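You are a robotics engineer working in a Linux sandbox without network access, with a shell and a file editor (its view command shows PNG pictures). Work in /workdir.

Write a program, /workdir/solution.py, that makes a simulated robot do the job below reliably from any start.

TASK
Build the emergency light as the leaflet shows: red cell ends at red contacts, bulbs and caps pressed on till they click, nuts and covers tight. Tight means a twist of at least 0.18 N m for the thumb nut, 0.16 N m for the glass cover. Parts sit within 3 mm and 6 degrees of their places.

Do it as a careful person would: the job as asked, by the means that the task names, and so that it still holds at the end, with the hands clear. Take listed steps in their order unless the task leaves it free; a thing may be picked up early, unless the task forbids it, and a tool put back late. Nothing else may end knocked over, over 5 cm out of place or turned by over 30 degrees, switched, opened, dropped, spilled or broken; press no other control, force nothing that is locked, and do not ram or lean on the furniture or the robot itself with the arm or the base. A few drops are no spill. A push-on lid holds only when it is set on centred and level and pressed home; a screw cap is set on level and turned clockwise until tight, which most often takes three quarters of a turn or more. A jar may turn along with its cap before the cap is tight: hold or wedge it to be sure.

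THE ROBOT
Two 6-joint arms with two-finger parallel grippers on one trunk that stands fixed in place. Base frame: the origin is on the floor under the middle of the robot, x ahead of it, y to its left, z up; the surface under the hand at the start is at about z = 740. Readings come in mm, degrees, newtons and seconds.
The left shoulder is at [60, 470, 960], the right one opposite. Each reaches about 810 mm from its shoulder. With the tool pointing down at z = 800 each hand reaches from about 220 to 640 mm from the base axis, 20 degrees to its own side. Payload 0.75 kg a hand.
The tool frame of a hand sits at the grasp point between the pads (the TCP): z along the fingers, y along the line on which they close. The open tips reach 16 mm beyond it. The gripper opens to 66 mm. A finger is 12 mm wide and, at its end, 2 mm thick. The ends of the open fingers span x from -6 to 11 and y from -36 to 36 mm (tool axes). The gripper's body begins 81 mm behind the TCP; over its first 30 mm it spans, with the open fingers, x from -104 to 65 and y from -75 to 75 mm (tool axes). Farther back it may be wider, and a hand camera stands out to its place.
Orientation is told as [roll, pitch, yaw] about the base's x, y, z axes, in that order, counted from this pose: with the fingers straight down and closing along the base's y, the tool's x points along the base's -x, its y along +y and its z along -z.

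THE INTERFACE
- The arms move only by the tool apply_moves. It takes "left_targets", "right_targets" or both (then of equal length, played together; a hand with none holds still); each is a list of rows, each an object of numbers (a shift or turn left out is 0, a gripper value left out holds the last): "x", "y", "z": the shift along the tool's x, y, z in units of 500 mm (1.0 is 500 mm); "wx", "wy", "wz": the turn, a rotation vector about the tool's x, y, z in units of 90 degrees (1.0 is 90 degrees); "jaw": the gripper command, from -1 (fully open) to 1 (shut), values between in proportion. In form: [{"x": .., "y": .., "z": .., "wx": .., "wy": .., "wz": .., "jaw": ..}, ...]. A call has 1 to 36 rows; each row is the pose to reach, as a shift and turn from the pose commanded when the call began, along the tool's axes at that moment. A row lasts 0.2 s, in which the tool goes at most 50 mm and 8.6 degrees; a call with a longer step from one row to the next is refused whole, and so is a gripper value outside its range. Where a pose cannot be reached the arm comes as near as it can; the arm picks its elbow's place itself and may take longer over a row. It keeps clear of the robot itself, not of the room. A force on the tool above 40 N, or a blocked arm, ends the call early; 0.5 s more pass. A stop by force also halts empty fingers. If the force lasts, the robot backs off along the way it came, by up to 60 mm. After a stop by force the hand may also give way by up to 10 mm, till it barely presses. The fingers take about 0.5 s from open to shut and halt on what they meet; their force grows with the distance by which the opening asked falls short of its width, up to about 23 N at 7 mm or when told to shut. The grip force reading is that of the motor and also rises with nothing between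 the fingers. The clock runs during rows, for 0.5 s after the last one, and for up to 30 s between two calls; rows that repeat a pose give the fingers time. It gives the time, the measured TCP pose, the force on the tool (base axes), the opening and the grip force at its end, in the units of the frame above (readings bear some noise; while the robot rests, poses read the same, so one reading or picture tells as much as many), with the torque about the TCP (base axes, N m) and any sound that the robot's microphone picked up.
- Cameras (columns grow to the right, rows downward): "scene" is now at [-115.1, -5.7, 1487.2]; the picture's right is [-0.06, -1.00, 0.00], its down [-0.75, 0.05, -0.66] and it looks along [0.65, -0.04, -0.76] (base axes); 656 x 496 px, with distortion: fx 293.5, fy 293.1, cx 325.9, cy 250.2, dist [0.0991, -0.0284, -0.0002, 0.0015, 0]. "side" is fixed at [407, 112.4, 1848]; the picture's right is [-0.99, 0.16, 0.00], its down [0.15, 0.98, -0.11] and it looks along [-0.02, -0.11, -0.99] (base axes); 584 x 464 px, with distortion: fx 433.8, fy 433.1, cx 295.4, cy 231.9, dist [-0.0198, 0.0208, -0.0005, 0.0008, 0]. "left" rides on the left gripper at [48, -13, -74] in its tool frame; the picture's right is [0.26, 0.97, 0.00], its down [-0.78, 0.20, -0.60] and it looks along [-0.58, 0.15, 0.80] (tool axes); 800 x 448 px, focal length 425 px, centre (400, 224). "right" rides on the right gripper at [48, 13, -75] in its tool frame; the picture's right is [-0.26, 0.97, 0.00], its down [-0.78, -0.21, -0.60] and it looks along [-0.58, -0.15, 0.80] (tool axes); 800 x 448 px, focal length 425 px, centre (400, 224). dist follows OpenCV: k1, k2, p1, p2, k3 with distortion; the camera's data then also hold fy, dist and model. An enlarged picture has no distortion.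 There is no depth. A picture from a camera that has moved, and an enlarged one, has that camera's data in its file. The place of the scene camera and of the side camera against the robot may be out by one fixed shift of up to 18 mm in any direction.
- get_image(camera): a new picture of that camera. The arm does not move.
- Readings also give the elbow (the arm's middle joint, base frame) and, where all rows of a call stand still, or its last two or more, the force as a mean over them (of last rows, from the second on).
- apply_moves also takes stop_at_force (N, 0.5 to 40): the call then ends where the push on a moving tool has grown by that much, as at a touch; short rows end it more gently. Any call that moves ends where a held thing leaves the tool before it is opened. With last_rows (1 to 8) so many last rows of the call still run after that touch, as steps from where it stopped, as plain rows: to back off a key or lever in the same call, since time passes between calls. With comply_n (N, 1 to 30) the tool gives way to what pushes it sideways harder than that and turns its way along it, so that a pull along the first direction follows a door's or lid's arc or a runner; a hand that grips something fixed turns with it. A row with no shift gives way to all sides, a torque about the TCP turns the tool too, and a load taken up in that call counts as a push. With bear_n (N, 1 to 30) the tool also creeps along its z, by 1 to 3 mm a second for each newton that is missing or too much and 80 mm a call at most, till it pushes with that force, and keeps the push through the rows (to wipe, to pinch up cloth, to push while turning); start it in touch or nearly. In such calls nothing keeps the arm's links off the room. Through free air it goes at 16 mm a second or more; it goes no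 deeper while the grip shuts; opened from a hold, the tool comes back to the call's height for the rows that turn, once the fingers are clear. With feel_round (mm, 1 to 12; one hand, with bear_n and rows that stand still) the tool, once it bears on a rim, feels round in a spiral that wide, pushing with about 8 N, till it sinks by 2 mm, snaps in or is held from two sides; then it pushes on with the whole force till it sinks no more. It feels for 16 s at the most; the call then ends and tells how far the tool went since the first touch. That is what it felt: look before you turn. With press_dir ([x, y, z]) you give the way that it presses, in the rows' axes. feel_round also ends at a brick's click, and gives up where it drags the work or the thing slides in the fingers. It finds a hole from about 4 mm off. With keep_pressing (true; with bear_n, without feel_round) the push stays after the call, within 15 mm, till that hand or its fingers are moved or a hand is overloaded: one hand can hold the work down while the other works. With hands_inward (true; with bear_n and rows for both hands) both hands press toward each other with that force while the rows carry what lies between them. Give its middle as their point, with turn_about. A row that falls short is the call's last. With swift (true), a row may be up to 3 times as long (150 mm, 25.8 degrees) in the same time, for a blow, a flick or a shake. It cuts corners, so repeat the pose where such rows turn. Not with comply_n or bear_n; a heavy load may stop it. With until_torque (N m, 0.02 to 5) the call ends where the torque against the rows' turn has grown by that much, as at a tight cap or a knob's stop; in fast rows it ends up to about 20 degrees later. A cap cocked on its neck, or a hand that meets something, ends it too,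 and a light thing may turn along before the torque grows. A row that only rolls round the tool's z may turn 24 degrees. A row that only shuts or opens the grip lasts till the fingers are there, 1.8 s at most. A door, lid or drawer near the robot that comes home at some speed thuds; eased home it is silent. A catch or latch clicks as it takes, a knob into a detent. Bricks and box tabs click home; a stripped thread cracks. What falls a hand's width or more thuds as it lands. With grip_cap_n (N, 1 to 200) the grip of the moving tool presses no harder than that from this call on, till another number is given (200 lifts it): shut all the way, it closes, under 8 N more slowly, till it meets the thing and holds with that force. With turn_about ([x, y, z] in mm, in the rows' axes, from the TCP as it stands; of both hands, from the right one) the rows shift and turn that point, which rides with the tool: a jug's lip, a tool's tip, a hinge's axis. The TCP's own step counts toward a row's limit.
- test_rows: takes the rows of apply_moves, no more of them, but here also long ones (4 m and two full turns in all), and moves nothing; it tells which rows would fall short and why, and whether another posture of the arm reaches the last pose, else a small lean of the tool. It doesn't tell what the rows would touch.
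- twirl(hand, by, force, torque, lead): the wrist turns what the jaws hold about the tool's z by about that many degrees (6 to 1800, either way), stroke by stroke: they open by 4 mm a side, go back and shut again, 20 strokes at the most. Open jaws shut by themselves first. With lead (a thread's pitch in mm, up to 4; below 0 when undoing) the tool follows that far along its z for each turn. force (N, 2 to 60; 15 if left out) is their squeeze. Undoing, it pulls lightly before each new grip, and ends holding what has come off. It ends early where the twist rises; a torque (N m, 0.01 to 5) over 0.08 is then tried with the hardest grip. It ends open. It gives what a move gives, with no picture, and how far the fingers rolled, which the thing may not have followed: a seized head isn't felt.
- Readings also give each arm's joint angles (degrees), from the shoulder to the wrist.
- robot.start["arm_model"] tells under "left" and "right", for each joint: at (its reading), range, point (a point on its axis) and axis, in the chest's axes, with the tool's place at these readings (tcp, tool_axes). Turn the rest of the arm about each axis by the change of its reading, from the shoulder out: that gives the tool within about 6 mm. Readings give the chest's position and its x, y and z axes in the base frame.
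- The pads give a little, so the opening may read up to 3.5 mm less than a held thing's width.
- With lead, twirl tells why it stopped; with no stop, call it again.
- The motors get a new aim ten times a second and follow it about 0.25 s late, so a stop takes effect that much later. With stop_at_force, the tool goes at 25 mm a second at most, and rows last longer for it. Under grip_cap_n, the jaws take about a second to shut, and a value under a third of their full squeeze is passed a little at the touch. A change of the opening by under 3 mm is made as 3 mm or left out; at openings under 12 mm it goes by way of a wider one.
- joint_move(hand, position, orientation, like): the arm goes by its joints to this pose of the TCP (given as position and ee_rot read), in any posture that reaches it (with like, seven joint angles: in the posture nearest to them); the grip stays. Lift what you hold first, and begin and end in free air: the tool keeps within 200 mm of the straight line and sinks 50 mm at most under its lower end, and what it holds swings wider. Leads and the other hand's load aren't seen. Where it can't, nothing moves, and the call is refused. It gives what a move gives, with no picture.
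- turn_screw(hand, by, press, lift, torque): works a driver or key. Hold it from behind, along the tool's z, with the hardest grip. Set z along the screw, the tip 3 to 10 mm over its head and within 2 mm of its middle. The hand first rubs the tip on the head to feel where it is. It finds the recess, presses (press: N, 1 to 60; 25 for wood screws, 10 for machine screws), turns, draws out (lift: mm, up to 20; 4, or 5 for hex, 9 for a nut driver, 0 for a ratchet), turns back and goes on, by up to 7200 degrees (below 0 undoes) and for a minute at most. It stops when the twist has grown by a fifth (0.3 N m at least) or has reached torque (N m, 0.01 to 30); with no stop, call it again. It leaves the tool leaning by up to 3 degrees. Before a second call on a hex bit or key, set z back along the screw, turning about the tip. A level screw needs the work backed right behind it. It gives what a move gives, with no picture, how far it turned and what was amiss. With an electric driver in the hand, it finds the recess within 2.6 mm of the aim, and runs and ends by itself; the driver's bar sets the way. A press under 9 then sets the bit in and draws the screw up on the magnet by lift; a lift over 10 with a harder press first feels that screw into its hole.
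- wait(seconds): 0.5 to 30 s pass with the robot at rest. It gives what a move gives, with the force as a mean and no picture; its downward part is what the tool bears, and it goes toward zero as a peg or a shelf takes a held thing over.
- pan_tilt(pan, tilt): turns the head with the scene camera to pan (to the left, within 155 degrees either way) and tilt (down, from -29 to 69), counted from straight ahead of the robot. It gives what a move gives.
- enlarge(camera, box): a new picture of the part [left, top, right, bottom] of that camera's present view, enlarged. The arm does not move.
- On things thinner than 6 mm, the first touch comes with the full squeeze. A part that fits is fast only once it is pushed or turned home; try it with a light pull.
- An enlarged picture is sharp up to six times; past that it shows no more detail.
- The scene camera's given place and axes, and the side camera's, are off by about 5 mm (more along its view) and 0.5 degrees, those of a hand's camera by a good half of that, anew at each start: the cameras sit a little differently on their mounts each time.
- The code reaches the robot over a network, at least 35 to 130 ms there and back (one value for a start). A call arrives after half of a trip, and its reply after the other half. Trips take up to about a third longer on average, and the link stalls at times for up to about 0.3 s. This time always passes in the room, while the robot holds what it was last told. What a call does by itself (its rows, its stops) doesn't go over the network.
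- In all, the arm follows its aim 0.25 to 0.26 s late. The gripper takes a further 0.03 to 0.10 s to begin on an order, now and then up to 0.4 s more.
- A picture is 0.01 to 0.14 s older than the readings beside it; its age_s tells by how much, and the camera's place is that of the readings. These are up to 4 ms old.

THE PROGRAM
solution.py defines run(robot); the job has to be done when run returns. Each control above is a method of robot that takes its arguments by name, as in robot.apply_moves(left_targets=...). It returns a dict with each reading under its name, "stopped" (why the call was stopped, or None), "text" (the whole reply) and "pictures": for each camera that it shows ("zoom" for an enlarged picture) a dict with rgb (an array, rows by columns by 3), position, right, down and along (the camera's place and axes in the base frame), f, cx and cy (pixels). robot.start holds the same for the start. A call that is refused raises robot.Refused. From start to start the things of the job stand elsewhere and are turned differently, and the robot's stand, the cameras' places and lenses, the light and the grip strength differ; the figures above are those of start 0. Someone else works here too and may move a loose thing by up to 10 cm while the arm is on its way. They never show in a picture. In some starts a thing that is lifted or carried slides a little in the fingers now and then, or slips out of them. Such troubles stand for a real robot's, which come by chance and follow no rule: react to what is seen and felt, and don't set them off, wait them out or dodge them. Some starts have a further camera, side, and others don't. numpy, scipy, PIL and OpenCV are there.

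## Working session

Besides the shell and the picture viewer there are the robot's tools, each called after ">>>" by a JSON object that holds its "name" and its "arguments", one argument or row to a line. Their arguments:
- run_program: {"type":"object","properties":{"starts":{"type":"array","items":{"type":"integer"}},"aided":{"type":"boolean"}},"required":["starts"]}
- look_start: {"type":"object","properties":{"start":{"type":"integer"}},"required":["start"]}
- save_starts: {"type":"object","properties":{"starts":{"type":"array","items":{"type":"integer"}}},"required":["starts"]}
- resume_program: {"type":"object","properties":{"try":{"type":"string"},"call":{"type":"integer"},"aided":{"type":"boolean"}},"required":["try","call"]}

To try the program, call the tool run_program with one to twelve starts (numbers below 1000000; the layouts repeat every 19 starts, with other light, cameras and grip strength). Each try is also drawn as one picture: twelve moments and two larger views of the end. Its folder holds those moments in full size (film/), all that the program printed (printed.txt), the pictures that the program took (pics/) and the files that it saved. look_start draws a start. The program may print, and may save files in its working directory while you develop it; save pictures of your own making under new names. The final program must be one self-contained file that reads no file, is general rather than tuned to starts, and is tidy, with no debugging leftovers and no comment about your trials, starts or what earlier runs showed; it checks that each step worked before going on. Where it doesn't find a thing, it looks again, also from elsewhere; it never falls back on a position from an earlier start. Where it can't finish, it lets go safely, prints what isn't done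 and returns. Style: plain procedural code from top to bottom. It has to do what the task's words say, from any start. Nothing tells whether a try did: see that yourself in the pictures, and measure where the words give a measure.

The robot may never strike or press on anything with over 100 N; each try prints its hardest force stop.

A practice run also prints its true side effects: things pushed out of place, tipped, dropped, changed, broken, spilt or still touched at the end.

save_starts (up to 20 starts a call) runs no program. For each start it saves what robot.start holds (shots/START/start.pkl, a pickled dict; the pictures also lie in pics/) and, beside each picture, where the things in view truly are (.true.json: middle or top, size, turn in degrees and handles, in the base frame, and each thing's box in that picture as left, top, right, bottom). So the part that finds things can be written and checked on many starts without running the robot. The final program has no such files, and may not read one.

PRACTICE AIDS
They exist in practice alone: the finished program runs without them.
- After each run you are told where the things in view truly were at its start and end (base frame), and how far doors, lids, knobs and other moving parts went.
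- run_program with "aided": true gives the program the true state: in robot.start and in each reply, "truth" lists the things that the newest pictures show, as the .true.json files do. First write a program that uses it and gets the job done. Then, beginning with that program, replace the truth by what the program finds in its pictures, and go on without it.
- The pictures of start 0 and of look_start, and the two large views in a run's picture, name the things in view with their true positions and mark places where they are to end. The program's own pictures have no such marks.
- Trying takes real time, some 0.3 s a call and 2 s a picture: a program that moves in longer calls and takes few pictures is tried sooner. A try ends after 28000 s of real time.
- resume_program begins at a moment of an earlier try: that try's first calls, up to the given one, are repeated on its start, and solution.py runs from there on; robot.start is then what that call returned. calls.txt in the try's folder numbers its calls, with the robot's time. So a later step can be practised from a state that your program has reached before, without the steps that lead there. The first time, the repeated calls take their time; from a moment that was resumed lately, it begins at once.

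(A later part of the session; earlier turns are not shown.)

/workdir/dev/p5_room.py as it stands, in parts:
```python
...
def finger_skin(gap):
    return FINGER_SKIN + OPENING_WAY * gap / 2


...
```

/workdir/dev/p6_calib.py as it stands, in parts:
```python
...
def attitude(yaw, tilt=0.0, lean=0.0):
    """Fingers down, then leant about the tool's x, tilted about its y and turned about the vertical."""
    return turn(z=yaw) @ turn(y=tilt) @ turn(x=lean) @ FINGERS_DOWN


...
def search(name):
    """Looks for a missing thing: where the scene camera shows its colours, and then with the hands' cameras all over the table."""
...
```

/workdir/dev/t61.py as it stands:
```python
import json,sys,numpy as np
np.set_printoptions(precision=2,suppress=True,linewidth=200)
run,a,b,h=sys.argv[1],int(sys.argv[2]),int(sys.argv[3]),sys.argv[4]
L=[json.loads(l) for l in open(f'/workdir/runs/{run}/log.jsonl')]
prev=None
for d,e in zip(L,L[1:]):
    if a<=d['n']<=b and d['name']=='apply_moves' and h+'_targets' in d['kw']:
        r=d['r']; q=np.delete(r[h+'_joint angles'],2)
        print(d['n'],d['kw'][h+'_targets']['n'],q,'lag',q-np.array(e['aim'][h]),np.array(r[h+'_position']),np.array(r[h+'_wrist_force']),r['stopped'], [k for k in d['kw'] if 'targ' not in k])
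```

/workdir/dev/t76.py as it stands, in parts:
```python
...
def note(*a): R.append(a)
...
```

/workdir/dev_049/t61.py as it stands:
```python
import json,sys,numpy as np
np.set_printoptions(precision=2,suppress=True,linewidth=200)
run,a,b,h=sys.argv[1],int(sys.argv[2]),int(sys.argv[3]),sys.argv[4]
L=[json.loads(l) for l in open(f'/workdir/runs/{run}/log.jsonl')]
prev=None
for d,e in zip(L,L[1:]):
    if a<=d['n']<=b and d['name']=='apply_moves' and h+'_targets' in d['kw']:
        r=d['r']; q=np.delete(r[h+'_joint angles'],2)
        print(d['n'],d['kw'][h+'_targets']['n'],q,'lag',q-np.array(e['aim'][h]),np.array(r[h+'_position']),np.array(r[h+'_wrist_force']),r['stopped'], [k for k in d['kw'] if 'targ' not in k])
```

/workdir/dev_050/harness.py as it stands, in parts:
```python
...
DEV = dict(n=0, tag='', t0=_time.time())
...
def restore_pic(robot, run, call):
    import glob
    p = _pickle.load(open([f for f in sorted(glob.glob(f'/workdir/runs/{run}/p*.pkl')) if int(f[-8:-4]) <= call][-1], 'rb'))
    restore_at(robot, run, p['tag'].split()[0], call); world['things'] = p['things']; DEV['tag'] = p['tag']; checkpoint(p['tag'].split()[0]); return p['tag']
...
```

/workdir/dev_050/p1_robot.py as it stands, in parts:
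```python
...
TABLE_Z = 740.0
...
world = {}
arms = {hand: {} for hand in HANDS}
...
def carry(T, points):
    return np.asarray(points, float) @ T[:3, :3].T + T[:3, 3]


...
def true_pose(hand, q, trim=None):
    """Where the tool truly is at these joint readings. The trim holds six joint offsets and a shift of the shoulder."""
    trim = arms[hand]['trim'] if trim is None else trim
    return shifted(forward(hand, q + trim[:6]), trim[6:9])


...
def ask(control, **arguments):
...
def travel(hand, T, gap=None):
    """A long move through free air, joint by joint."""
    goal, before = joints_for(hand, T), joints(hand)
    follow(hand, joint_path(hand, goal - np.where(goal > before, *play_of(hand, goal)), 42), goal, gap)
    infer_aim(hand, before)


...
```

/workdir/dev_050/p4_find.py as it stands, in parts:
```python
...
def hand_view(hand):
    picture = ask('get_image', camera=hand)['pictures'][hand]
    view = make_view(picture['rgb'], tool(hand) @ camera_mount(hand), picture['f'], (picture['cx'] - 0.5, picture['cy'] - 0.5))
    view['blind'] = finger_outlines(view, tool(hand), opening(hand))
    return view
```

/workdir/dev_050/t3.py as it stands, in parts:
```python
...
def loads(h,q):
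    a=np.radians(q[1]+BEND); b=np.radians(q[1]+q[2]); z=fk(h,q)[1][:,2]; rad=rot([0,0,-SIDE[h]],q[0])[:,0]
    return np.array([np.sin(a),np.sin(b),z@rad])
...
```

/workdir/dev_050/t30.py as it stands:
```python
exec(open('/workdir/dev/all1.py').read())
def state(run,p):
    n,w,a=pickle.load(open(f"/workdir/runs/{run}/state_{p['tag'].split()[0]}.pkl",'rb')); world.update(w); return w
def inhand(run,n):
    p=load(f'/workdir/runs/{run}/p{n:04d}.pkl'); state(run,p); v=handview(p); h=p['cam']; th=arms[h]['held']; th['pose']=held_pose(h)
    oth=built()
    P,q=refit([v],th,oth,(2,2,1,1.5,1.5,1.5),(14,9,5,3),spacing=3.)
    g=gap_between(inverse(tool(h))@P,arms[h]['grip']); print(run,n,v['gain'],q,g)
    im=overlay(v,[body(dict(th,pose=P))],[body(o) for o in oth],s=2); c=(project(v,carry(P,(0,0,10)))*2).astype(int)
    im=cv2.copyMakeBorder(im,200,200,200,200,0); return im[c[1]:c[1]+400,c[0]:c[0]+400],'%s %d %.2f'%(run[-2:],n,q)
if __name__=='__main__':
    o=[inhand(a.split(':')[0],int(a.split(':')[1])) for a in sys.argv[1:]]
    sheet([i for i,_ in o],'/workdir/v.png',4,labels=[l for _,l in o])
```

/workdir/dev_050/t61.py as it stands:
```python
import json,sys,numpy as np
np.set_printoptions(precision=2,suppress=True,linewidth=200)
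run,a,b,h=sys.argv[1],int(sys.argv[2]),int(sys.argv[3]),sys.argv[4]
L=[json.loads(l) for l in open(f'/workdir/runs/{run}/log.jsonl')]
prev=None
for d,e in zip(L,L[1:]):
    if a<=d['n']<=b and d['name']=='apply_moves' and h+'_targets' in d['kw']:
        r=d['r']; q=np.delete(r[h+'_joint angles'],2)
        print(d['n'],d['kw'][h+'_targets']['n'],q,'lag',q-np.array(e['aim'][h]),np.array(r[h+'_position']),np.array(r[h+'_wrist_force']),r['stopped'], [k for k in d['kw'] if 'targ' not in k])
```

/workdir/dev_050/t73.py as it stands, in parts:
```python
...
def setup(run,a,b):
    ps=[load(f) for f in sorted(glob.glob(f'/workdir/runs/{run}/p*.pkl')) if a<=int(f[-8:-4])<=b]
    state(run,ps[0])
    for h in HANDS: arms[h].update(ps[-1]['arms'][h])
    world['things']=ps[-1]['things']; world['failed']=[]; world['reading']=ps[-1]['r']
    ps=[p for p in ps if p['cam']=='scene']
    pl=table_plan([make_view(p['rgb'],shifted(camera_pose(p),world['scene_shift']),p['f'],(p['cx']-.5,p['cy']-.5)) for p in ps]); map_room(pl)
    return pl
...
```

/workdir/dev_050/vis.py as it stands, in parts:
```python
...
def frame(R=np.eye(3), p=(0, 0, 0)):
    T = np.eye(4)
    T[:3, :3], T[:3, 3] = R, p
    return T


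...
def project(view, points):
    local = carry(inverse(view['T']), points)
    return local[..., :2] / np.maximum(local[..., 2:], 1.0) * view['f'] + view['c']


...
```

```bash
cd /workdir; export OMP_NUM_THREADS=1; cat > dev/t90.py <<'E'
exec(open("/workdir/dev/t73.py").read().rsplit("\nif __name__",1)[0])
ims=[]
for run,a,b in (('055_start85',364,366),('055_start85',495,497)):
    pl=setup(run,a,b); room=world['room']
    im=pl['rgb'].copy(); im2=im.copy(); im2[~room['bare']]//=2
    for p in ((290,10),(292,9)):
        c=project(pl,np.array([*p,TABLE_Z])).astype(int); cv2.circle(im2,tuple(int(v) for v in c),13,(255,0,255),1)
    c=project(pl,np.array([380,20,TABLE_Z])).astype(int)
    for i in (im,im2): ims.append(cv2.resize(np.ascontiguousarray(np.rot90(i[max(c[1]-170,0):c[1]+170,max(c[0]-170,0):c[0]+170])),(680,680)))
cv2.imwrite('/workdir/v.png',np.vstack([np.hstack(ims[:2]),np.hstack(ims[2:])])[:,:,::-1])
E
python dev/t90.py; python dev/t61.py 055_start85 483 491 left
```

```text
483 8 [62.1 41.8 77.1  3.  62.9  4.6] lag [-0.14  0.26  0.77 -0.13 -0.21  0.09] [285.8  22.9 799.3] [-8.5 14.2  2.4] None []
485 3 [61.7 46.  75.2  3.  60.4  4.9] lag [ 0.07  0.35  0.62 -0.11  0.2  -0.09] [292.8  17.9 770.5] [-6.  12.   4.4] None []
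486 3 [61.7 46.7 75.3  3.1 59.8  4.8] lag [-0.34  0.48 -0.73 -0.07  0.75  0.08] [291.9  18.7 764. ] [-1.1  4.   8.1] None []
487 6 [61.8 46.7 74.9  3.1 60.3  4.6] lag [ 0.05  1.15 -0.05  0.    0.47 -0.24] [292.1  17.7 765.4] [-4.3  6.7 -0.5] None []
488 3 [61.8 46.7 74.9  3.1 60.3  4.6] lag [ 0.05  1.15 -0.05  0.    0.47 -0.24] [292.2  17.4 765.6] [-2.7  6.1  0.5] None []
489 4 [61.8 42.7 73.5  3.  65.6  4.8] lag [ 0.05  2.03  0.65 -0.08 -0.2  -0.08] [292.8  16.1 808.4] [ 0.8 -0.5 -8.8] None []
490 26 [-48.5  -5.8 116.6   3.3  72.  -15.8] lag [ 0.15  1.04  0.07  0.02 -0.21  0.14] [266.7 687.2 958.7] [7.7 8.  2.2] None []
```

View /workdir/v.png

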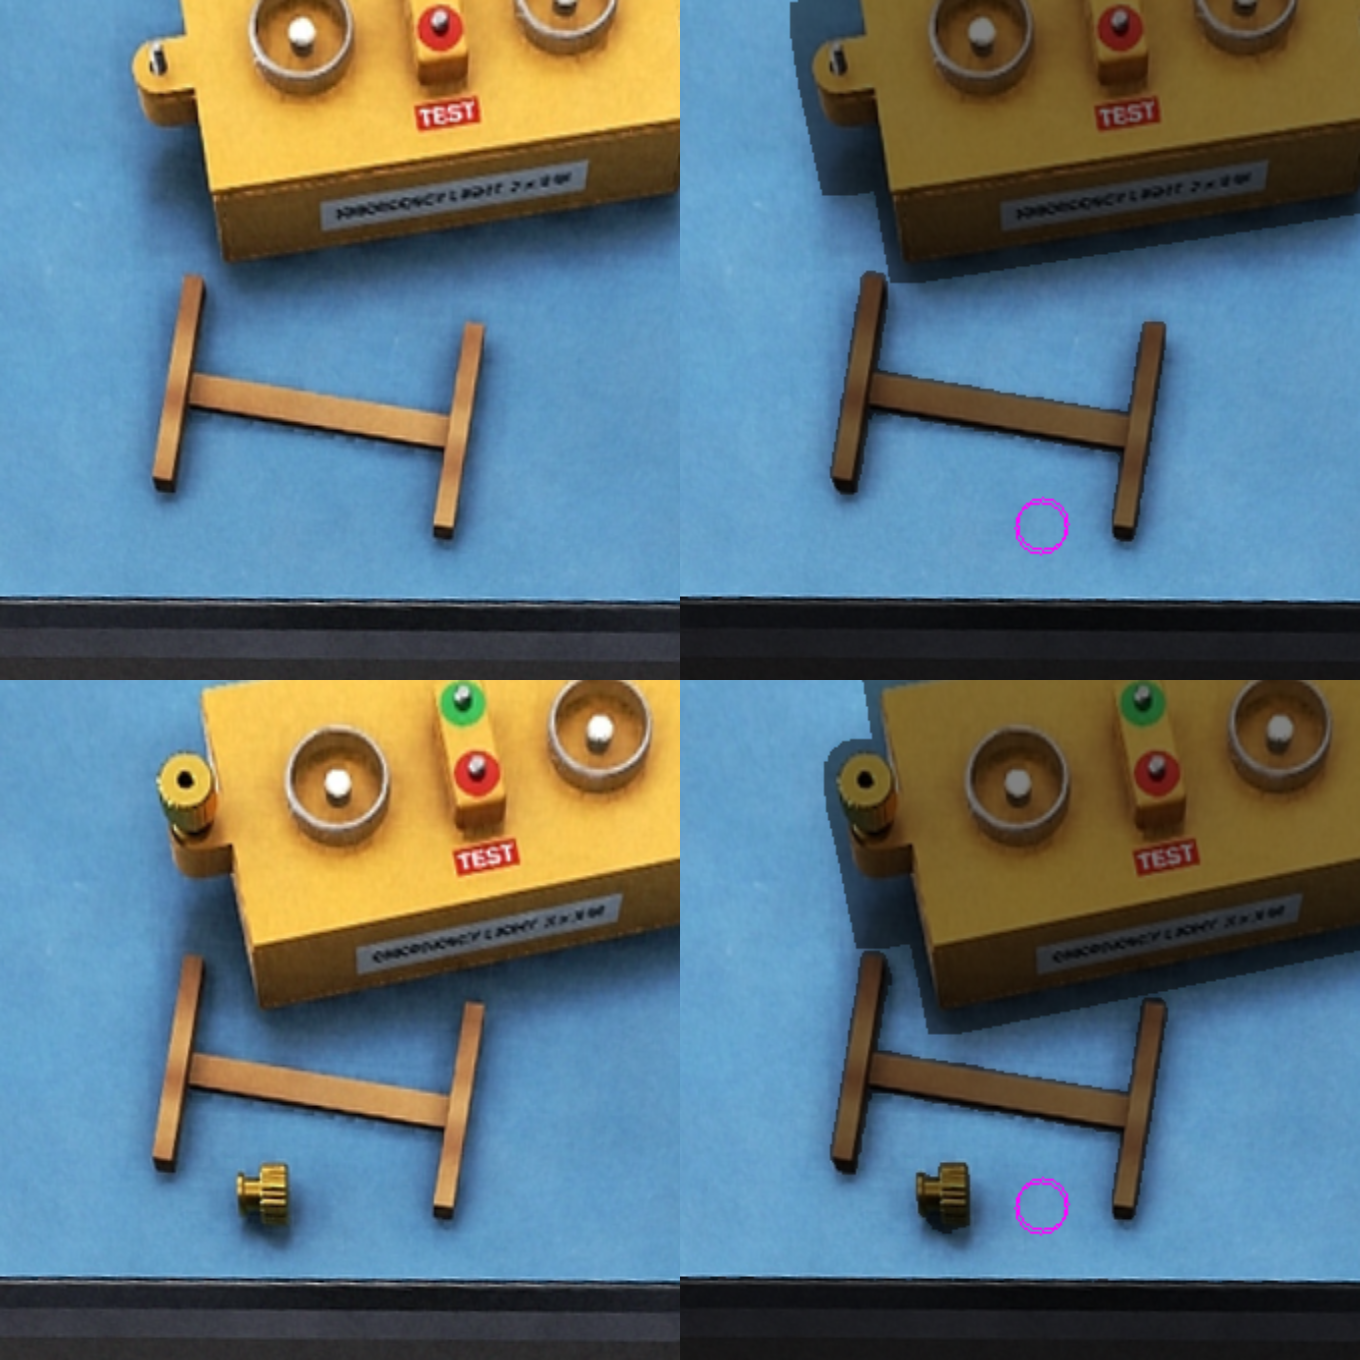

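```bash
cd /workdir; cat dev/harness.py; cat dev/full.py; cat dev/mk.sh; grep -n TROUBLE runs/055_start85/notes.txt | head -3; python - <<'E'
import json
L=[json.loads(l) for l in open('/workdir/runs/055_start85/log.jsonl')]
for l in L:
    if l.get('n') in (489,490,491): print(str(l)[:700])
print(L[0].keys())
E
```

```text
# ======== development harness
import json as _json, pickle as _pickle, time as _time
np.set_printoptions(precision=2, suppress=True, linewidth=200)
DEV = dict(n=0, tag='', t0=_time.time())
class Spy:
    def __init__(self, robot):
        self.robot, self.start, self.Refused = robot, robot.start, robot.Refused
    def __getattr__(self, name):
        def f(**kw):
            try:
                r = getattr(self.robot, name)(**kw)
            except self.Refused as e:
                open('log.jsonl', 'a').write(_json.dumps(dict(n=DEV['n'], name=name, refused=str(e)))+'\n'); raise
            DEV['n'] += 1
            if 'truth' in r: DEV['truth'] = r['truth']
            kw2 = {k: (dict(n=len(v), last=v[-1]) if k.endswith('_targets') else v) for k, v in kw.items()}
            open('log.jsonl', 'a').write(_json.dumps(dict(n=DEV['n'], name=name, tag=DEV['tag'], kw=kw2, aim={h: arms[h].get('aim') for h in HANDS},
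                r={k: v for k, v in r.items() if k not in ('pictures', 'truth')}), default=lambda o: np.asarray(o).tolist())+'\n')
            if name in ('get_image', 'enlarge'):
                p = r['pictures']['zoom' if name == 'enlarge' else kw['camera']]
                _pickle.dump(dict(p, rgb=cv2.imencode('.jpg', p['rgb'], [cv2.IMWRITE_JPEG_QUALITY, 97, cv2.IMWRITE_JPEG_SAMPLING_FACTOR, cv2.IMWRITE_JPEG_SAMPLING_FACTOR_444])[1], cam=kw['camera'], tag=DEV['tag'], truth=r.get('truth'), things=world.get('things'), arms={h: {k: v for k, v in arms[h].items()} for h in HANDS},
                    r={k: v for k, v in (r if 'left_position' in r else world['reading']).items() if k not in ('pictures', 'text', 'truth', 'arm_model')}), open(f"p{DEV['n']:04d}.pkl", 'wb'))
            return r
        return f
def _fmt(a):
    if isinstance(a, (float, np.floating)): return '%.2f' % a
    if isinstance(a, np.ndarray): return '[' + ' '.join('%.1f' % x for x in a.ravel()) + ']'
    if isinstance(a, (list, tuple)): return '(' + ' '.join(_fmt(x) for x in a) + ')'
    return str(a)
def note(*a):
    open('notes.txt', 'a').write('%d t%.0f ' % (DEV['n'], world['reading']['time']) + ' '.join(_fmt(x) for x in a) + '\n')
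def checkpoint(name):
    _pickle.dump((DEV['n'], {k: v for k, v in world.items() if k not in ('robot', 'reading')}, arms), open(f'state_{name}.pkl', 'wb')); note('CHECKPOINT', name)
def restore(robot, path):
    n, w, a = _pickle.load(open(path, 'rb')); DEV['n'] = n
    world.update(w); world.update(robot=Spy(robot), reading=robot.start)
    for h in HANDS: arms[h].update(a[h]); arms[h].setdefault('held', None)
    world.setdefault('clicks', 0); world.setdefault('slides', []); world.setdefault('misses', []); world.setdefault('failed', []); world.setdefault('scene', world.get('cam')); take_reading(robot.start)
def tell(hand, what=''):
    r = world['reading']; note(what, 'F', np.array(r[hand + '_wrist_force']), 'M', np.array(r[hand + '_torque']) * 100, 'gap', r[hand + '_finger_gap'], r['stopped'], '|', ' '.join(l for l in r['text'].split('\n') if not l.startswith(('left_', 'right_', 'left joints', 'right joints', 'time', 'chest', 'head')))[:260])
def truth_of(hand, thing):
    hand_view(hand); T = [t for t in DEV.get('truth') or [] if thing['kind'] in t['name']]; H = [t for t in DEV.get('truth') or [] if 'housing' in t['name']]
    if T and H:
        t = min(T, key=lambda t: np.linalg.norm(np.array(t['centre']) - thing['pose'][:3, 3])); Hp = level(*H[0]['centre'][:2], 740, H[0]['yaw'])
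        note('TRUTH', thing['kind'], carry(inverse(Hp), t['centre']), 'foot', t['foot_top_z'][0] - 740, t['foot_top_z'][1] - 740, 'yaw', t['yaw'] - H[0]['yaw'], 'tilt', t['tilt'])
def restore_at(robot, run, state, call):
    restore(robot, f'/workdir/runs/{run}/state_{state}.pkl'); DEV['n'] = call
    d = next(d for d in map(_json.loads, open(f'/workdir/runs/{run}/log.jsonl')) if d['n'] == call + 1)
    for h in HANDS: arms[h]['aim'] = np.array(d['aim'][h])
def restore_pic(robot, run, call):
    import glob
    p = _pickle.load(open([f for f in sorted(glob.glob(f'/workdir/runs/{run}/p*.pkl')) if int(f[-8:-4]) <= call][-1], 'rb'))
    restore_at(robot, run, p['tag'].split()[0], call); world['things'] = p['things']; DEV['tag'] = p['tag']; checkpoint(p['tag'].split()[0]); return p['tag']
def go_on(name, last=None):
    try:
        survey()
        for k in ORDER[ORDER.index(name):ORDER.index(last or ORDER[-1]) + 1]: complete(k)
    except Trouble as t: print('Stopped', t)
    withdraw(); note('END')
_run, _complete = run, complete
def complete(name):
    checkpoint(name.split()[0]); DEV['tag']=name; _complete(name)
def run(robot):
    _run(Spy(robot)); note('END', _time.time()-DEV['t0'], _time.process_time())
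cd /workdir; cat dev/p[0-9]_*.py dev/harness.py dev/$1.py > solution.py; python -m pyflakes solution.py 2>/dev/null | head; python -c "import ast;ast.parse(open('/workdir/solution.py').read())"
231:492 t902 TROUBLE the thumb nut is not where it was
245:539 t1070 TROUBLE the thumb nut is not where it was
270:640 t1377 TROUBLE a thumb nut is not in sight
{'n': 489, 'name': 'apply_moves', 'tag': 'thumb nut', 'kw': {'left_targets': {'n': 4, 'last': {'x': -0.006054988255657634, 'y': -0.006737345194515057, 'z': -0.10817618576191648, 'wx': 0.0027580686392241387, 'wy': -0.011046298953015374, 'wz': 0.0036173261148093284}}}, 'aim': {'left': [61.74661526307034, 45.54582495091991, 74.94959558334287, 3.0958480909716726, 59.829141990990514, 4.8440342723079866], 'right': [-48.185041878492605, -6.412872586239166, 116.07833855933777, 0.8918726941370777, 69.63383538344752, -19.192803682013803]}, 'r': {'stopped': None, 'text': "time: 890.0\nleft_position: [292.8, 16.1, 808.4]\nleft_ee_rot: [-2.5, 2.0, -55.7]\nleft_wrist_force: [0.8, -0.5, -8.8]\nleft_torque:
{'n': 490, 'name': 'apply_moves', 'tag': 'thumb nut', 'kw': {'left_targets': {'n': 26, 'last': {'x': 1.1553330645519841, 'y': 0.7041430581744916, 'z': -0.31698655135237824, 'wx': 0.007195699122373897, 'wy': -0.04300999830227792, 'wz': -0.9933649615405429}}}, 'aim': {'left': [61.74661526307035, 40.669393271665456, 72.84946775638392, 3.0762857388207614, 65.80160785556306, 4.8809677327039775], 'right': [-48.185041878492605, -6.412872586239166, 116.07833855933777, 0.8918726941370777, 69.63383538344752, -19.192803682013803]}, 'r': {'stopped': None, 'text': "time: 895.9\nleft_position: [266.7, 687.2, 958.7]\nleft_ee_rot: [-3.7, 1.8, 33.7]\nleft_wrist_force: [7.7, 8.0, 2.2]\nleft_torque: [-0.09, 0.
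{'n': 491, 'name': 'apply_moves', 'tag': 'thumb nut', 'kw': {'right_targets': {'n': 27, 'last': {'x': 0.6703470833970316, 'y': 1.260398203287479, 'z': 0.31005034783674706, 'wx': -0.018914804691730673, 'wy': 0.007578668293395737, 'wz': -1.002208639849815, 'jaw': -0.8060606060606061}}}, 'aim': {'left': [-48.64611755098922, -6.836340438817167, 116.5254980774151, 3.280362336012321, 72.21249403986971, -15.936272250128695], 'right': [-48.185041878492605, -6.412872586239166, 116.07833855933777, 0.8918726941370777, 69.63383538344752, -19.192803682013803]}, 'r': {'stopped': None, 'text': "time: 902.0\nleft_position: [266.2, 686.8, 958.4]\nleft_ee_rot: [-3.8, 1.8, 33.8]\nleft_wrist_force: [6.8, 7.0, -
dict_keys(['n', 'name', 'tag', 'kw', 'aim', 'r'])
```

```bash
cd /workdir; cat > dev/r1.py <<'E'
def nut():
    ask('get_image', camera='scene')
    note('NUT', [(np.array(t['centre']), t['tilt']) for t in DEV['truth'] if 'nut' in t['name']])
def run(robot):
    restore_pic(robot, '055_start85', 489)
    arms['left']['held'] = None
    nut(); ask('wait', seconds=2); nut()
    T = frame(attitude(30), (270, 700, 960))
    travel('left', T); nut()
    L = [_json.loads(l) for l in open('/workdir/runs/055_start85/log.jsonl')]
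    q = np.array([l for l in L if l['n'] == 492][0]['aim']['right'])
    note(true_pose('right', q)[:3, 3])
    travel('right', true_pose('right', q), 59.6); hand_view('right')
    note('NUT', [(np.array(t['centre']), t['tilt']) for t in DEV['truth'] if 'nut' in t['name']])
E
sh dev/mk.sh r1
```

```text
(no output)
```

>>> {"name": "resume_program", "arguments": {
  "try": "055_start85",
  "call": 489,
  "aided": true
}}

```text
start 85: the program ran to its end; ended at 905 s after 7 calls; force stops 0; side effects: none; picture: runs/056_start85/film.png
truly, at the start (base frame, mm): emergency light housing middle [514.0, 32.0, 770.0], turned -92.0 degrees; battery cell middle [641.0, 353.0, 749.0], turned 125.0 degrees; battery cell middle [527.0, 395.0, 754.0], turned -14.0 degrees; battery cell middle [517.0, 354.0, 754.0], turned -14.0 degrees; battery cell middle [610.0, 210.0, 749.0], turned -14.0 degrees; charger module middle [409.0, 339.0, 754.0], turned 36.0 degrees; mains terminal middle [613.0, 265.0, 749.0], turned -89.0 degrees; surge module middle [492.0, 220.0, 752.0], turned 156.0 degrees; front plate middle [340.0, 30.0, 765.0], turned -99.0 degrees; spot reflector middle [533.0, -351.0, 757.0], turned 9.0 degrees; spot reflector middle [717.0, -234.0, 757.0], turned -14.0 degrees; thumb nut middle [381.0, 234.0, 752.0], turned -75.0 degrees; spot bulb middle [569.0, -174.0, 753.0], turned 99.0 degrees; glass cover middle [648.0, -115.0, 760.0], turned -107.0 degrees; thumb nut middle [289.0, 276.0, 752.0], turned -70.0 degrees; spot bulb middle [450.0, -230.0, 753.0], turned -1.0 degrees
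truly, at the end (base frame, mm): emergency light housing middle [461.0, -40.0, 770.0], turned -78.0 degrees; battery cell middle [465.0, -52.0, 761.0], turned -168.0 degrees; battery cell middle [444.0, 45.0, 761.0], turned 12.0 degrees; battery cell middle [451.0, 13.0, 761.0], turned -168.0 degrees; battery cell middle [458.0, -20.0, 761.0], turned 12.0 degrees; charger module middle [471.0, -84.0, 766.0], turned 102.0 degrees; mains terminal middle [454.0, -126.0, 761.0], turned 102.0 degrees; surge module middle [506.0, -115.0, 764.0], turned 102.0 degrees; front plate middle [461.0, -41.0, 797.0], turned -78.0 degrees; spot reflector middle [533.0, -351.0, 757.0], turned 9.0 degrees; spot reflector middle [717.0, -234.0, 757.0], turned -14.0 degrees; thumb nut middle [283.0, 59.0, 753.0], turned -137.0 degrees; spot bulb middle [569.0, -174.0, 753.0], turned 99.0 degrees; glass cover middle [648.0, -115.0, 760.0], turned -107.0 degrees; thumb nut middle [435.0, 87.0, 800.0], turned -123.0 degrees; spot bulb middle [450.0, -230.0, 753.0], turned -1.0 degrees
```

```bash
cd /workdir; cat runs/056_start85/notes.txt
```

```text
489 t890 CHECKPOINT thumb
490 t890 NUT (([288.0 7.0 752.0] 0) ([435.0 87.0 800.0] 0))
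492 t893 NUT (([288.0 7.0 752.0] 0) ([435.0 87.0 800.0] 0))
494 t899 NUT (([288.0 7.0 752.0] 0) ([435.0 87.0 800.0] 0))
494 t899 [292.5 14.9 807.4]
496 t905 NUT (([285.0 60.0 753.0] 74) ([435.0 87.0 800.0] 0))
```

```bash
cd /workdir; export OMP_NUM_THREADS=1; sed -n '/^def rows_needed/,/^def roll/p' dev/p1_robot.py; cat > dev/t90.py <<'E'
exec(open("/workdir/dev/t73.py").read().rsplit("\nif __name__",1)[0])
import json
pl=setup('055_start85',364,366)
L={l['n']:l for l in map(json.loads,open('/workdir/runs/055_start85/log.jsonl'))}
a,b=np.array(L[491]['aim']['right']),np.array(L[492]['aim']['right'])
for s in np.linspace(.7,1,13):
    T=true_pose('right',a+(b-a)*s); P=carry(T,finger_skin(60)); print(round(s,2),T[:3,3].round(),P[:,2].min().round(1))
E
python dev/t90.py; grep -c "" /dev/null; grep -H "not where it was" runs/0[345]*/notes.txt | grep -v "055_start8[25]" | cut -c1-120 | tail -30
```

```text
def rows_needed(hand, first, last, stride):
    poses = [forward(hand, first + (last - first) * s) for s in np.linspace(0, 1, 9)]
    steps = np.array([gap_between(a, b) for a, b in zip(poses, poses[1:])])
    return int(8 * max(np.linalg.norm(steps[:, :3], axis=1).max() / stride, np.linalg.norm(steps[:, 3:], axis=1).max() / 8)) + 1


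def stagger(hand, goal, gap):
    """Turns shoulder and elbow by turns, the one that lifts the hand first, so that their friction doesn't add up."""
    first = joints(hand)
    count = int(np.abs(goal - first)[1:3].max() / 2.5) + 1
    step = (goal - first) / count
    lead = 1 if step[1] < step[2] else 2
    for i in range(count):
        for joint, q in ((lead, first + step * i + (np.eye(6)[lead] - np.eye(6)[4]) * step[lead]), (3 - lead, first + step * (i + 1))):
            lag = np.where(np.where(np.isin(range(6), (1, 2)), step[joint], step) > 0, *play_of(hand, q))
            if play(hand, joint_path(hand, q - lag, 10), gap)['stopped']:
                raise Trouble(f'the {hand} hand was stopped')


def follow(hand, path, goal, gap):
    """Plays a path. The friction of a stretched arm can pass for a push and stop it; then it goes on more gently."""
    for i in range(0, len(path), 36):
        if play(hand, path[i:i + 36], gap)['stopped']:
            note('STOP', joints(hand), goal, np.array(world['reading'][hand + '_wrist_force']))
            return stagger(hand, goal, gap)


def travel(hand, T, gap=None):
    """A long move through free air, joint by joint."""
    goal, before = joints_for(hand, T), joints(hand)
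    follow(hand, joint_path(hand, goal - np.where(goal > before, *play_of(hand, goal)), 42), goal, gap)
    infer_aim(hand, before)


def slide(hand, T, gap=None, stride=20.0, free=True):
    """A short straight move that takes up the play of each joint as it goes. Unless free, it may end in touch."""
    before = now = joints(hand)
    start = tool(hand)
    change = gap_between(T, start)
    count = min(int(max(np.linalg.norm(change[:3]) / stride, np.linalg.norm(change[3:]) / 5)) + 1, 35)
    path, lag = [], now - arms[hand]['aim']
    for i in range(count):
        q = joints_for(hand, nudged(start, change * (i + 1) / count))
        lag = lag + (np.where(q > now, *play_of(hand, q)) - lag) * np.clip(np.abs(q - now) / 0.15, 0, 0.9)
        path.append(q - lag)
        now = q
    follow(hand, path + path[-1:], now, gap)
    if free:
        infer_aim(hand, before)


def settle(hand, T, within, tries):
    """Corrects the tool's place until the readings say that it is there."""
    for _ in range(tries):
        if np.linalg.norm(gap_between(T, tool(hand)) * (1, 1, 0.6, 1, 1, 1)) < within:
            return
        slide(hand, T)


def lead(hand, q, point, force):
    """By how much each joint's aim has to be set off for a point of the tool to push with that force."""
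    return force @ np.degrees(levers(hand, q + arms[hand]['trim'][:6], point)[:3]) / 1000 / STIFFNESS


def tow(hand, T):
    """Drags the held thing over the table, taking some of its weight. While it lags the pull grows, up to a limit."""
    pull, way = 5.0, gap_between(T, tool(hand))[:2]
    for _ in range(45):
        before, miss = tool(hand), gap_between(T, tool(hand))[:3] * (1, 1, 0)
        distance = np.linalg.norm(miss)
        if miss[:2] @ way < 12 * np.linalg.norm(way) or pull > 13:
            return
        q = joints_for(hand, shifted(T, -miss * max(1 - 10 / distance, 0)))
        aim = q - np.where(q > joints(hand), *play_of(hand, q)) + lead(hand, q, (0, 0, 0), pull * miss / distance + 3 * UP)
        stopped = play(hand, joint_path(hand, aim, 15))['stopped']
        note('tow', miss, pull, np.array(world['reading'][hand + '_wrist_force']), gap_between(tool(hand), T)[2:], bool(stopped))
        pull += np.clip((8 - np.linalg.norm(gap_between(tool(hand), before)[:2])) / 5, -1.5, 1.5)


def bear_down(hand, q, point, force):
    """Presses straight down from a posture with a point of the tool."""
    rising, falling = play_of(hand, q)
    aim = q - np.where(np.isin(range(6), (1, 2)), rising, (rising + falling) / 2) + lead(hand, q, point, -force * UP)
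    play(hand, joint_path(hand, aim, 6) + [aim])


def relax(hand):
    """Takes the push off the tool; slowly, or the hand would jump."""
    play(hand, joint_path(hand, resting_aim(hand), 3))


def roll(hand, by, step, sink=0.0, **options):
0.7 [ 477. -222.  876.] 859.6
0.72 [ 469. -199.  871.] 854.4
0.75 [ 459. -176.  866.] 849.2
0.77 [ 448. -154.  860.] 843.9
0.8 [ 435. -132.  855.] 838.4
0.82 [ 422. -111.  849.] 832.8
0.85 [407. -91. 843.] 827.2
0.88 [391. -71. 838.] 821.4
0.9 [373. -52. 832.] 815.5
0.92 [355. -34. 826.] 809.5
0.95 [335. -16. 820.] 803.5
0.98 [314.  -0. 814.] 797.3
1.0 [292.  15. 807.] 791.1
0
runs/035_start26/notes.txt:84 t178 TROUBLE the cell is not where it was
runs/035_start31/notes.txt:566 t891 TROUBLE the reflector is not where it was
runs/035_start32/notes.txt:683 t1185 TROUBLE the glass cover is not where it was
runs/035_start43/notes.txt:95 t198 TROUBLE the cell is not where it was
runs/036_start34/notes.txt:950 t1371 TROUBLE the glass cover is not where it was
runs/036_start37/notes.txt:258 t374 TROUBLE the thumb nut is not where it was
runs/036_start44/notes.txt:369 t565 TROUBLE the thumb nut is not where it was
runs/036_start45/notes.txt:516 t827 TROUBLE the green cap is not where it was
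runs/036_start46/notes.txt:624 t1023 TROUBLE the reflector is not where it was
runs/036_start47/notes.txt:183 t340 TROUBLE the surge module is not where it was
runs/037_start45/notes.txt:262 t408 TROUBLE the thumb nut is not where it was
runs/037_start49/notes.txt:214 t418 TROUBLE the mains terminal is not where it was
runs/037_start52/notes.txt:167 t283 TROUBLE the surge module is not where it was
runs/037_start53/notes.txt:156 t254 TROUBLE the surge module is not where it was
runs/038_start41/notes.txt:511 t889 TROUBLE the charger module is not where it was
runs/038_start51/notes.txt:209 t360 TROUBLE the charger module is not where it was
runs/038_start55/notes.txt:535 t879 TROUBLE the bulb is not where it was
runs/039_start49/notes.txt:419 t826 TROUBLE the reflector is not where it was
runs/049_start58/notes.txt:112 t204 TROUBLE the cell is not where it was
runs/049_start59/notes.txt:260 t385 TROUBLE the thumb nut is not where it was
runs/049_start62/notes.txt:754 t1289 TROUBLE the glass cover is not where it was
runs/049_start64/notes.txt:203 t324 TROUBLE the charger module is not where it was
runs/049_start66/notes.txt:163 t342 TROUBLE the cell is not where it was
runs/049_start70/notes.txt:267 t445 TROUBLE the thumb nut is not where it was
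runs/050_start67/notes.txt:299 t506 TROUBLE the mains terminal is not where it was
runs/050_start72/notes.txt:405 t650 TROUBLE the thumb nut is not where it was
runs/050_start76/notes.txt:115 t231 TROUBLE the cell is not where it was
runs/050_start78/notes.txt:176 t295 TROUBLE the mains terminal is not where it was
runs/050_start81/notes.txt:686 t1211 TROUBLE the green cap is not where it was
runs/055_start81/notes.txt:127 t233 TROUBLE the cell is not where it was
```

```bash
cd /workdir; python - <<'E'
import glob,re,collections
C=collections.Counter(); N=0
for f in sorted(glob.glob('runs/03[5-8]_*/notes.txt')+glob.glob('runs/049_*/notes.txt')+glob.glob('runs/05[05]_*/notes.txt')):
    L=open(f).read().split('\n'); N+=1; kind=None; ev=[]; lifted=False
    for i,l in enumerate(L):
        m=re.search(r'hover (\w+(?: [a-z]+)?) ',l)
        if m: kind=m.group(1); lifted=0
        if 'in hand' in l: lifted=1
        if 'slipped' in l or 'no proper hold' in l:
            nxt=[re.search(r'examined.*\] ([\d.]+) \[(.*)\] ([\d.]+)',x) for x in L[i+1:i+8]]
            nxt=[(x.group(1),x.group(2).split()[2],x.group(3)) for x in nxt if x]
            ev.append((kind,'carry' if lifted else 'lift',nxt[:1])); C[kind,lifted]+=1
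    if ev: print(f[5:16],'OK' if 'is built' in open(f.replace('notes','printed')).read() else 'FAIL',ev)
print(N,C)
E
```

```text
035_start23 OK [('thumb nut', 'carry', [])]
035_start33 OK [('glass cover', 'carry', [])]
035_start43 FAIL [('cell', 'lift', [])]
036_start34 OK [('glass cover', 'carry', [])]
036_start38 FAIL [('cell', 'lift', []), ('cell', 'lift', []), ('cell', 'lift', [])]
036_start41 FAIL [('thumb nut', 'carry', []), ('thumb nut', 'carry', []), ('thumb nut', 'carry', []), ('thumb nut', 'carry', []), ('thumb nut', 'carry', []), ('thumb nut', 'carry', []), ('thumb nut', 'carry', []), ('thumb nut', 'carry', [])]
036_start42 OK [('glass cover', 'lift', [])]
037_start38 OK [('cell', 'carry', []), ('glass cover', 'lift', []), ('glass cover', 'lift', [])]
037_start55 FAIL [('glass cover', 'carry', []), ('glass cover', 'lift', []), ('glass cover', 'carry', [])]
038_start34 OK [('cell', 'carry', []), ('cell', 'lift', []), ('cell', 'lift', []), ('cell', 'lift', []), ('cell', 'lift', []), ('cell', 'lift', []), ('cell', 'lift', []), ('glass cover', 'lift', [])]
049_start58 OK [('glass cover', 'lift', [])]
049_start61 OK [('glass cover', 'carry', [('0.72', '781.2', '178.97')])]
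049_start62 OK [('cell', 'carry', [('0.58', '761.6', '18.81')]), ('cell', 'lift', [])]
049_start63 FAIL [('cell', 'carry', [])]
049_start67 FAIL [('cell', 'lift', []), ('glass cover', 'carry', [('0.73', '769.5', '90.12')]), ('glass cover', 'lift', [('0.58', '769.1', '90.48')]), ('glass cover', 'carry', []), ('glass cover', 'carry', []), ('glass cover', 'carry', []), ('glass cover', 'carry', []), ('glass cover', 'carry', []), ('glass cover', 'carry', [])]
049_start68 OK [('front plate', 'lift', [])]
049_start70 OK [('glass cover', 'carry', [('0.06', '825.5', '67.88')])]
050_start71 OK [('thumb nut', 'lift', [])]
050_start76 OK [('cell', 'lift', [])]
050_start81 FAIL [('green cap', 'lift', [])]
055_start82 FAIL [('charger module', 'carry', [('0.44', '747.4', '0.00')]), ('thumb nut', 'lift', [('0.34', '759.8', '0.00')])]
055_start83 OK [('glass cover', 'lift', [('0.70', '740.4', '0.00')])]
055_start91 OK [('glass cover', 'lift', [('0.77', '742.3', '0.00')])]
74 Counter({('glass cover', 1): 13, ('cell', 0): 13, ('thumb nut', 1): 9, ('glass cover', 0): 9, ('cell', 1): 4, ('thumb nut', 0): 2, ('front plate', 0): 1, ('green cap', 0): 1, ('charger module', 1): 1})
```

```bash
cd /workdir; cat dev/t76.py; cat dev/t88.py; cat dev/t30.py | head -60; sed -n '/^TABLE, /,/^def cast/p' dev/p2_vision.py | head -80
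```

```text
exec(open('/workdir/dev/t30.py').read().split("if __name__")[0])
import re
R=[]
def note(*a): R.append(a)
cases=[]
for run in sorted(glob.glob('/workdir/runs/'+sys.argv[2]+'_start*')):
    if not os.path.exists(run+'/notes.txt'): continue
    for l in open(run+'/notes.txt'):
        if ' examined ' in l and l.count('[')==2 and ' cell ' not in l and 'start49' not in run: cases.append((run.split('/')[-1],l))
for run,l in cases[int(sys.argv[1])::2]:
  try:
    n=int(l.split()[0]); name=l.split('examined ')[1].split(' [')[0]
    ps=[p for p in (load(f) for f in sorted(glob.glob(f'/workdir/runs/{run}/p*.pkl')) if n-14<=int(f[-8:-4])<=n) if p['cam']!='scene'][-4:]
    n_,w,a=pickle.load(open(sorted(glob.glob(f'/workdir/runs/{run}/state_*.pkl'),key=os.path.getmtime)[-1],'rb')); world.update(w)
    world['things']=ps[-1]['things']; vs=[dict(handview(p),plain=.6) for p in ps]
    th=fit_anyhow(vs,name,np.array(l.split('[')[1].split(']')[0].split(),float)); r=R[-1]
    print(run[:3],run[-2:],n,name[-5:],'was',l.split(']')[1].split()[0],l.split(']')[2].strip(),'| %.1f %.2f > %.1f %.2f'%(r[1]+r[2]),round(slant(th['pose'])),th['pose'][:3,3].round(),end_for_end(vs,th) if 'glass' in name else '',flush=True)
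  except Exception as e: print(run,n,repr(e))
exec(open("/workdir/dev/t30.py").read().rsplit("\nif __name__",1)[0])
run='050_start81'; ims=[];L=[]
for a,b,pt,R in ((644,651,(372,-159,748),None),(692,699,(462,-269,748),turn(y=180))):
    ps=[p for p in (load(f) for f in sorted(glob.glob(f'/workdir/runs/{run}/p*.pkl')) if a<=int(f[-8:-4])<=b)]
    state(run,ps[0]); world['things']=ps[-1]['things']; vs=[dict(handview(p),plain=.6) for p in ps]
    kind=KINDS['green cap']; S=kind['solids']; oth=neighbours(dict(kind='green cap',pose=frame(p=pt)),world['things'])
    C=[]
    for R in ([R,np.eye(3)] if R is not None else [turn(z=y)@turn(y=90) for y in range(0,360,30)]):
        T=fit(vs,S,at_rest(kind,frame(R,np.array(pt)-8.5*R[:,2])),oth,(9,9,2,.4,.4,20),(14,9,7,4,3),spacing=3.)[0]
        sc=[agreement(v,S,T,oth) for v in vs]; q=[fit([v],S,T,oth,(1.5,1.5,1.5,1,1,1),(4,3),spacing=3.)[1] for v in vs]
        ev=np.sqrt([len(visible_edges(v,S,T,oth)[0]) for v in vs])@sc
        print(round(slant(T)),T[:3,2].round(2),T[:3,3].round(1),round(ev,1),np.round(sc,2),np.round(q,2)); C.append((ev,T))
    T=max(C,key=lambda c:c[0])[1]
    for v in vs:
        im=overlay(v,[(S,T)],oth,s=5); c=(project(v,carry(T,(0,0,8)))*5).astype(int)
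        im=cv2.copyMakeBorder(im,200,200,200,200,0); ims.append(im[c[1]:c[1]+400,c[0]:c[0]+400])
sheet(ims,'/workdir/v.png',4)
exec(open('/workdir/dev/all1.py').read())
def state(run,p):
    n,w,a=pickle.load(open(f"/workdir/runs/{run}/state_{p['tag'].split()[0]}.pkl",'rb')); world.update(w); return w
def inhand(run,n):
    p=load(f'/workdir/runs/{run}/p{n:04d}.pkl'); state(run,p); v=handview(p); h=p['cam']; th=arms[h]['held']; th['pose']=held_pose(h)
    oth=built()
    P,q=refit([v],th,oth,(2,2,1,1.5,1.5,1.5),(14,9,5,3),spacing=3.)
    g=gap_between(inverse(tool(h))@P,arms[h]['grip']); print(run,n,v['gain'],q,g)
    im=overlay(v,[body(dict(th,pose=P))],[body(o) for o in oth],s=2); c=(project(v,carry(P,(0,0,10)))*2).astype(int)
    im=cv2.copyMakeBorder(im,200,200,200,200,0); return im[c[1]:c[1]+400,c[0]:c[0]+400],'%s %d %.2f'%(run[-2:],n,q)
if __name__=='__main__':
    o=[inhand(a.split(':')[0],int(a.split(':')[1])) for a in sys.argv[1:]]
    sheet([i for i,_ in o],'/workdir/v.png',4,labels=[l for _,l in o])
TABLE, ORANGE, FLOOR, BLACK, RED, GREEN, BLUE, STEEL, BRASS, WHITE, YELLOW, GLASS, MIRROR, SHADE, HIDDEN = range(15)
COLOURS = np.array([
    [(75, 130, 175), (60, 105, 145)], [(225, 165, 55), (150, 98, 30)], [(175, 175, 172), (120, 120, 118)],
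    [(42, 42, 42), (24, 24, 26)], [(205, 48, 42), (150, 32, 28)], [(45, 155, 68), (40, 115, 65)],
    [(48, 72, 175), (22, 38, 105)], [(200, 200, 205), (120, 115, 110)], [(225, 185, 70), (105, 95, 30)],
    [(215, 215, 210), (150, 152, 152)], [(215, 195, 50), (150, 135, 35)], [(75, 88, 85), (60, 70, 68)],
    [(70, 115, 160), (70, 115, 160)], [(40, 50, 60), (40, 55, 72)], [(30, 30, 30), (30, 30, 30)]], np.float32)


def box(material, x, y, z0, z1, half_x, half_y):
    return (0, x, y, z0, z1, half_x, half_y, material)


def tube(material, x, y, z0, z1, outer, inner=0.0):
    return (1, x, y, z0, z1, outer, inner, material)


def features(rgb):
    """Brightness and two hues, such that exposure shifts only the first."""
    c = np.log(np.asarray(rgb, np.float32) + 14)
    return np.stack([c.mean(-1) * 0.8, c[..., 0] - c[..., 1], c[..., 1] - c[..., 2]], -1)


def table_gain(rgb):
    """How bright a picture is, and how it is tinged, judged by the blue table top."""
    small = rgb[::4, ::4].reshape(-1, 3).astype(float) + 1
    red, green, blue = small.T
    table = small[(blue > 70) & (blue > 1.12 * green) & (green > 1.2 * red) & (blue < 1.75 * green) & (green < 2.6 * red)]
    if len(table) < 150:
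        return np.ones(3)
    gain = np.median(table[table[:, 1] >= np.percentile(table[:, 1], 30)], 0) / COLOURS[TABLE, 0]
    return gain[1] * (gain / gain[1]) ** 0.5


def make_view(rgb, T, f, centre, gain=None):
    """A picture with its camera and the tints that the materials have in its light."""
    gain = table_gain(rgb) if gain is None else gain
    return dict(T=T, f=f, c=np.array(centre, float), rgb=rgb, tint=features(rgb), gain=gain,
                tints=features(np.minimum(COLOURS * gain, 252)), blind=[], margin=5, plain=0.0)


def project(view, points):
    local = carry(inverse(view['T']), points)
    return local[..., :2] / np.maximum(local[..., 2:], 1.0) * view['f'] + view['c']


def rays(view, pixels):
    flat = (np.asarray(pixels, float) - view['c']) / view['f']
    return np.concatenate([flat, np.ones(flat.shape[:-1] + (1,))], -1) @ view['T'][:3, :3].T


def on_level(view, pixels, z):
    """The points at height z that the pixels show."""
    D, eye = rays(view, pixels), view['T'][:3, 3]
    return eye + D * (z - eye[2]) / np.minimum(D[..., 2:], -0.05)


def cast(view, things, pixels):
```

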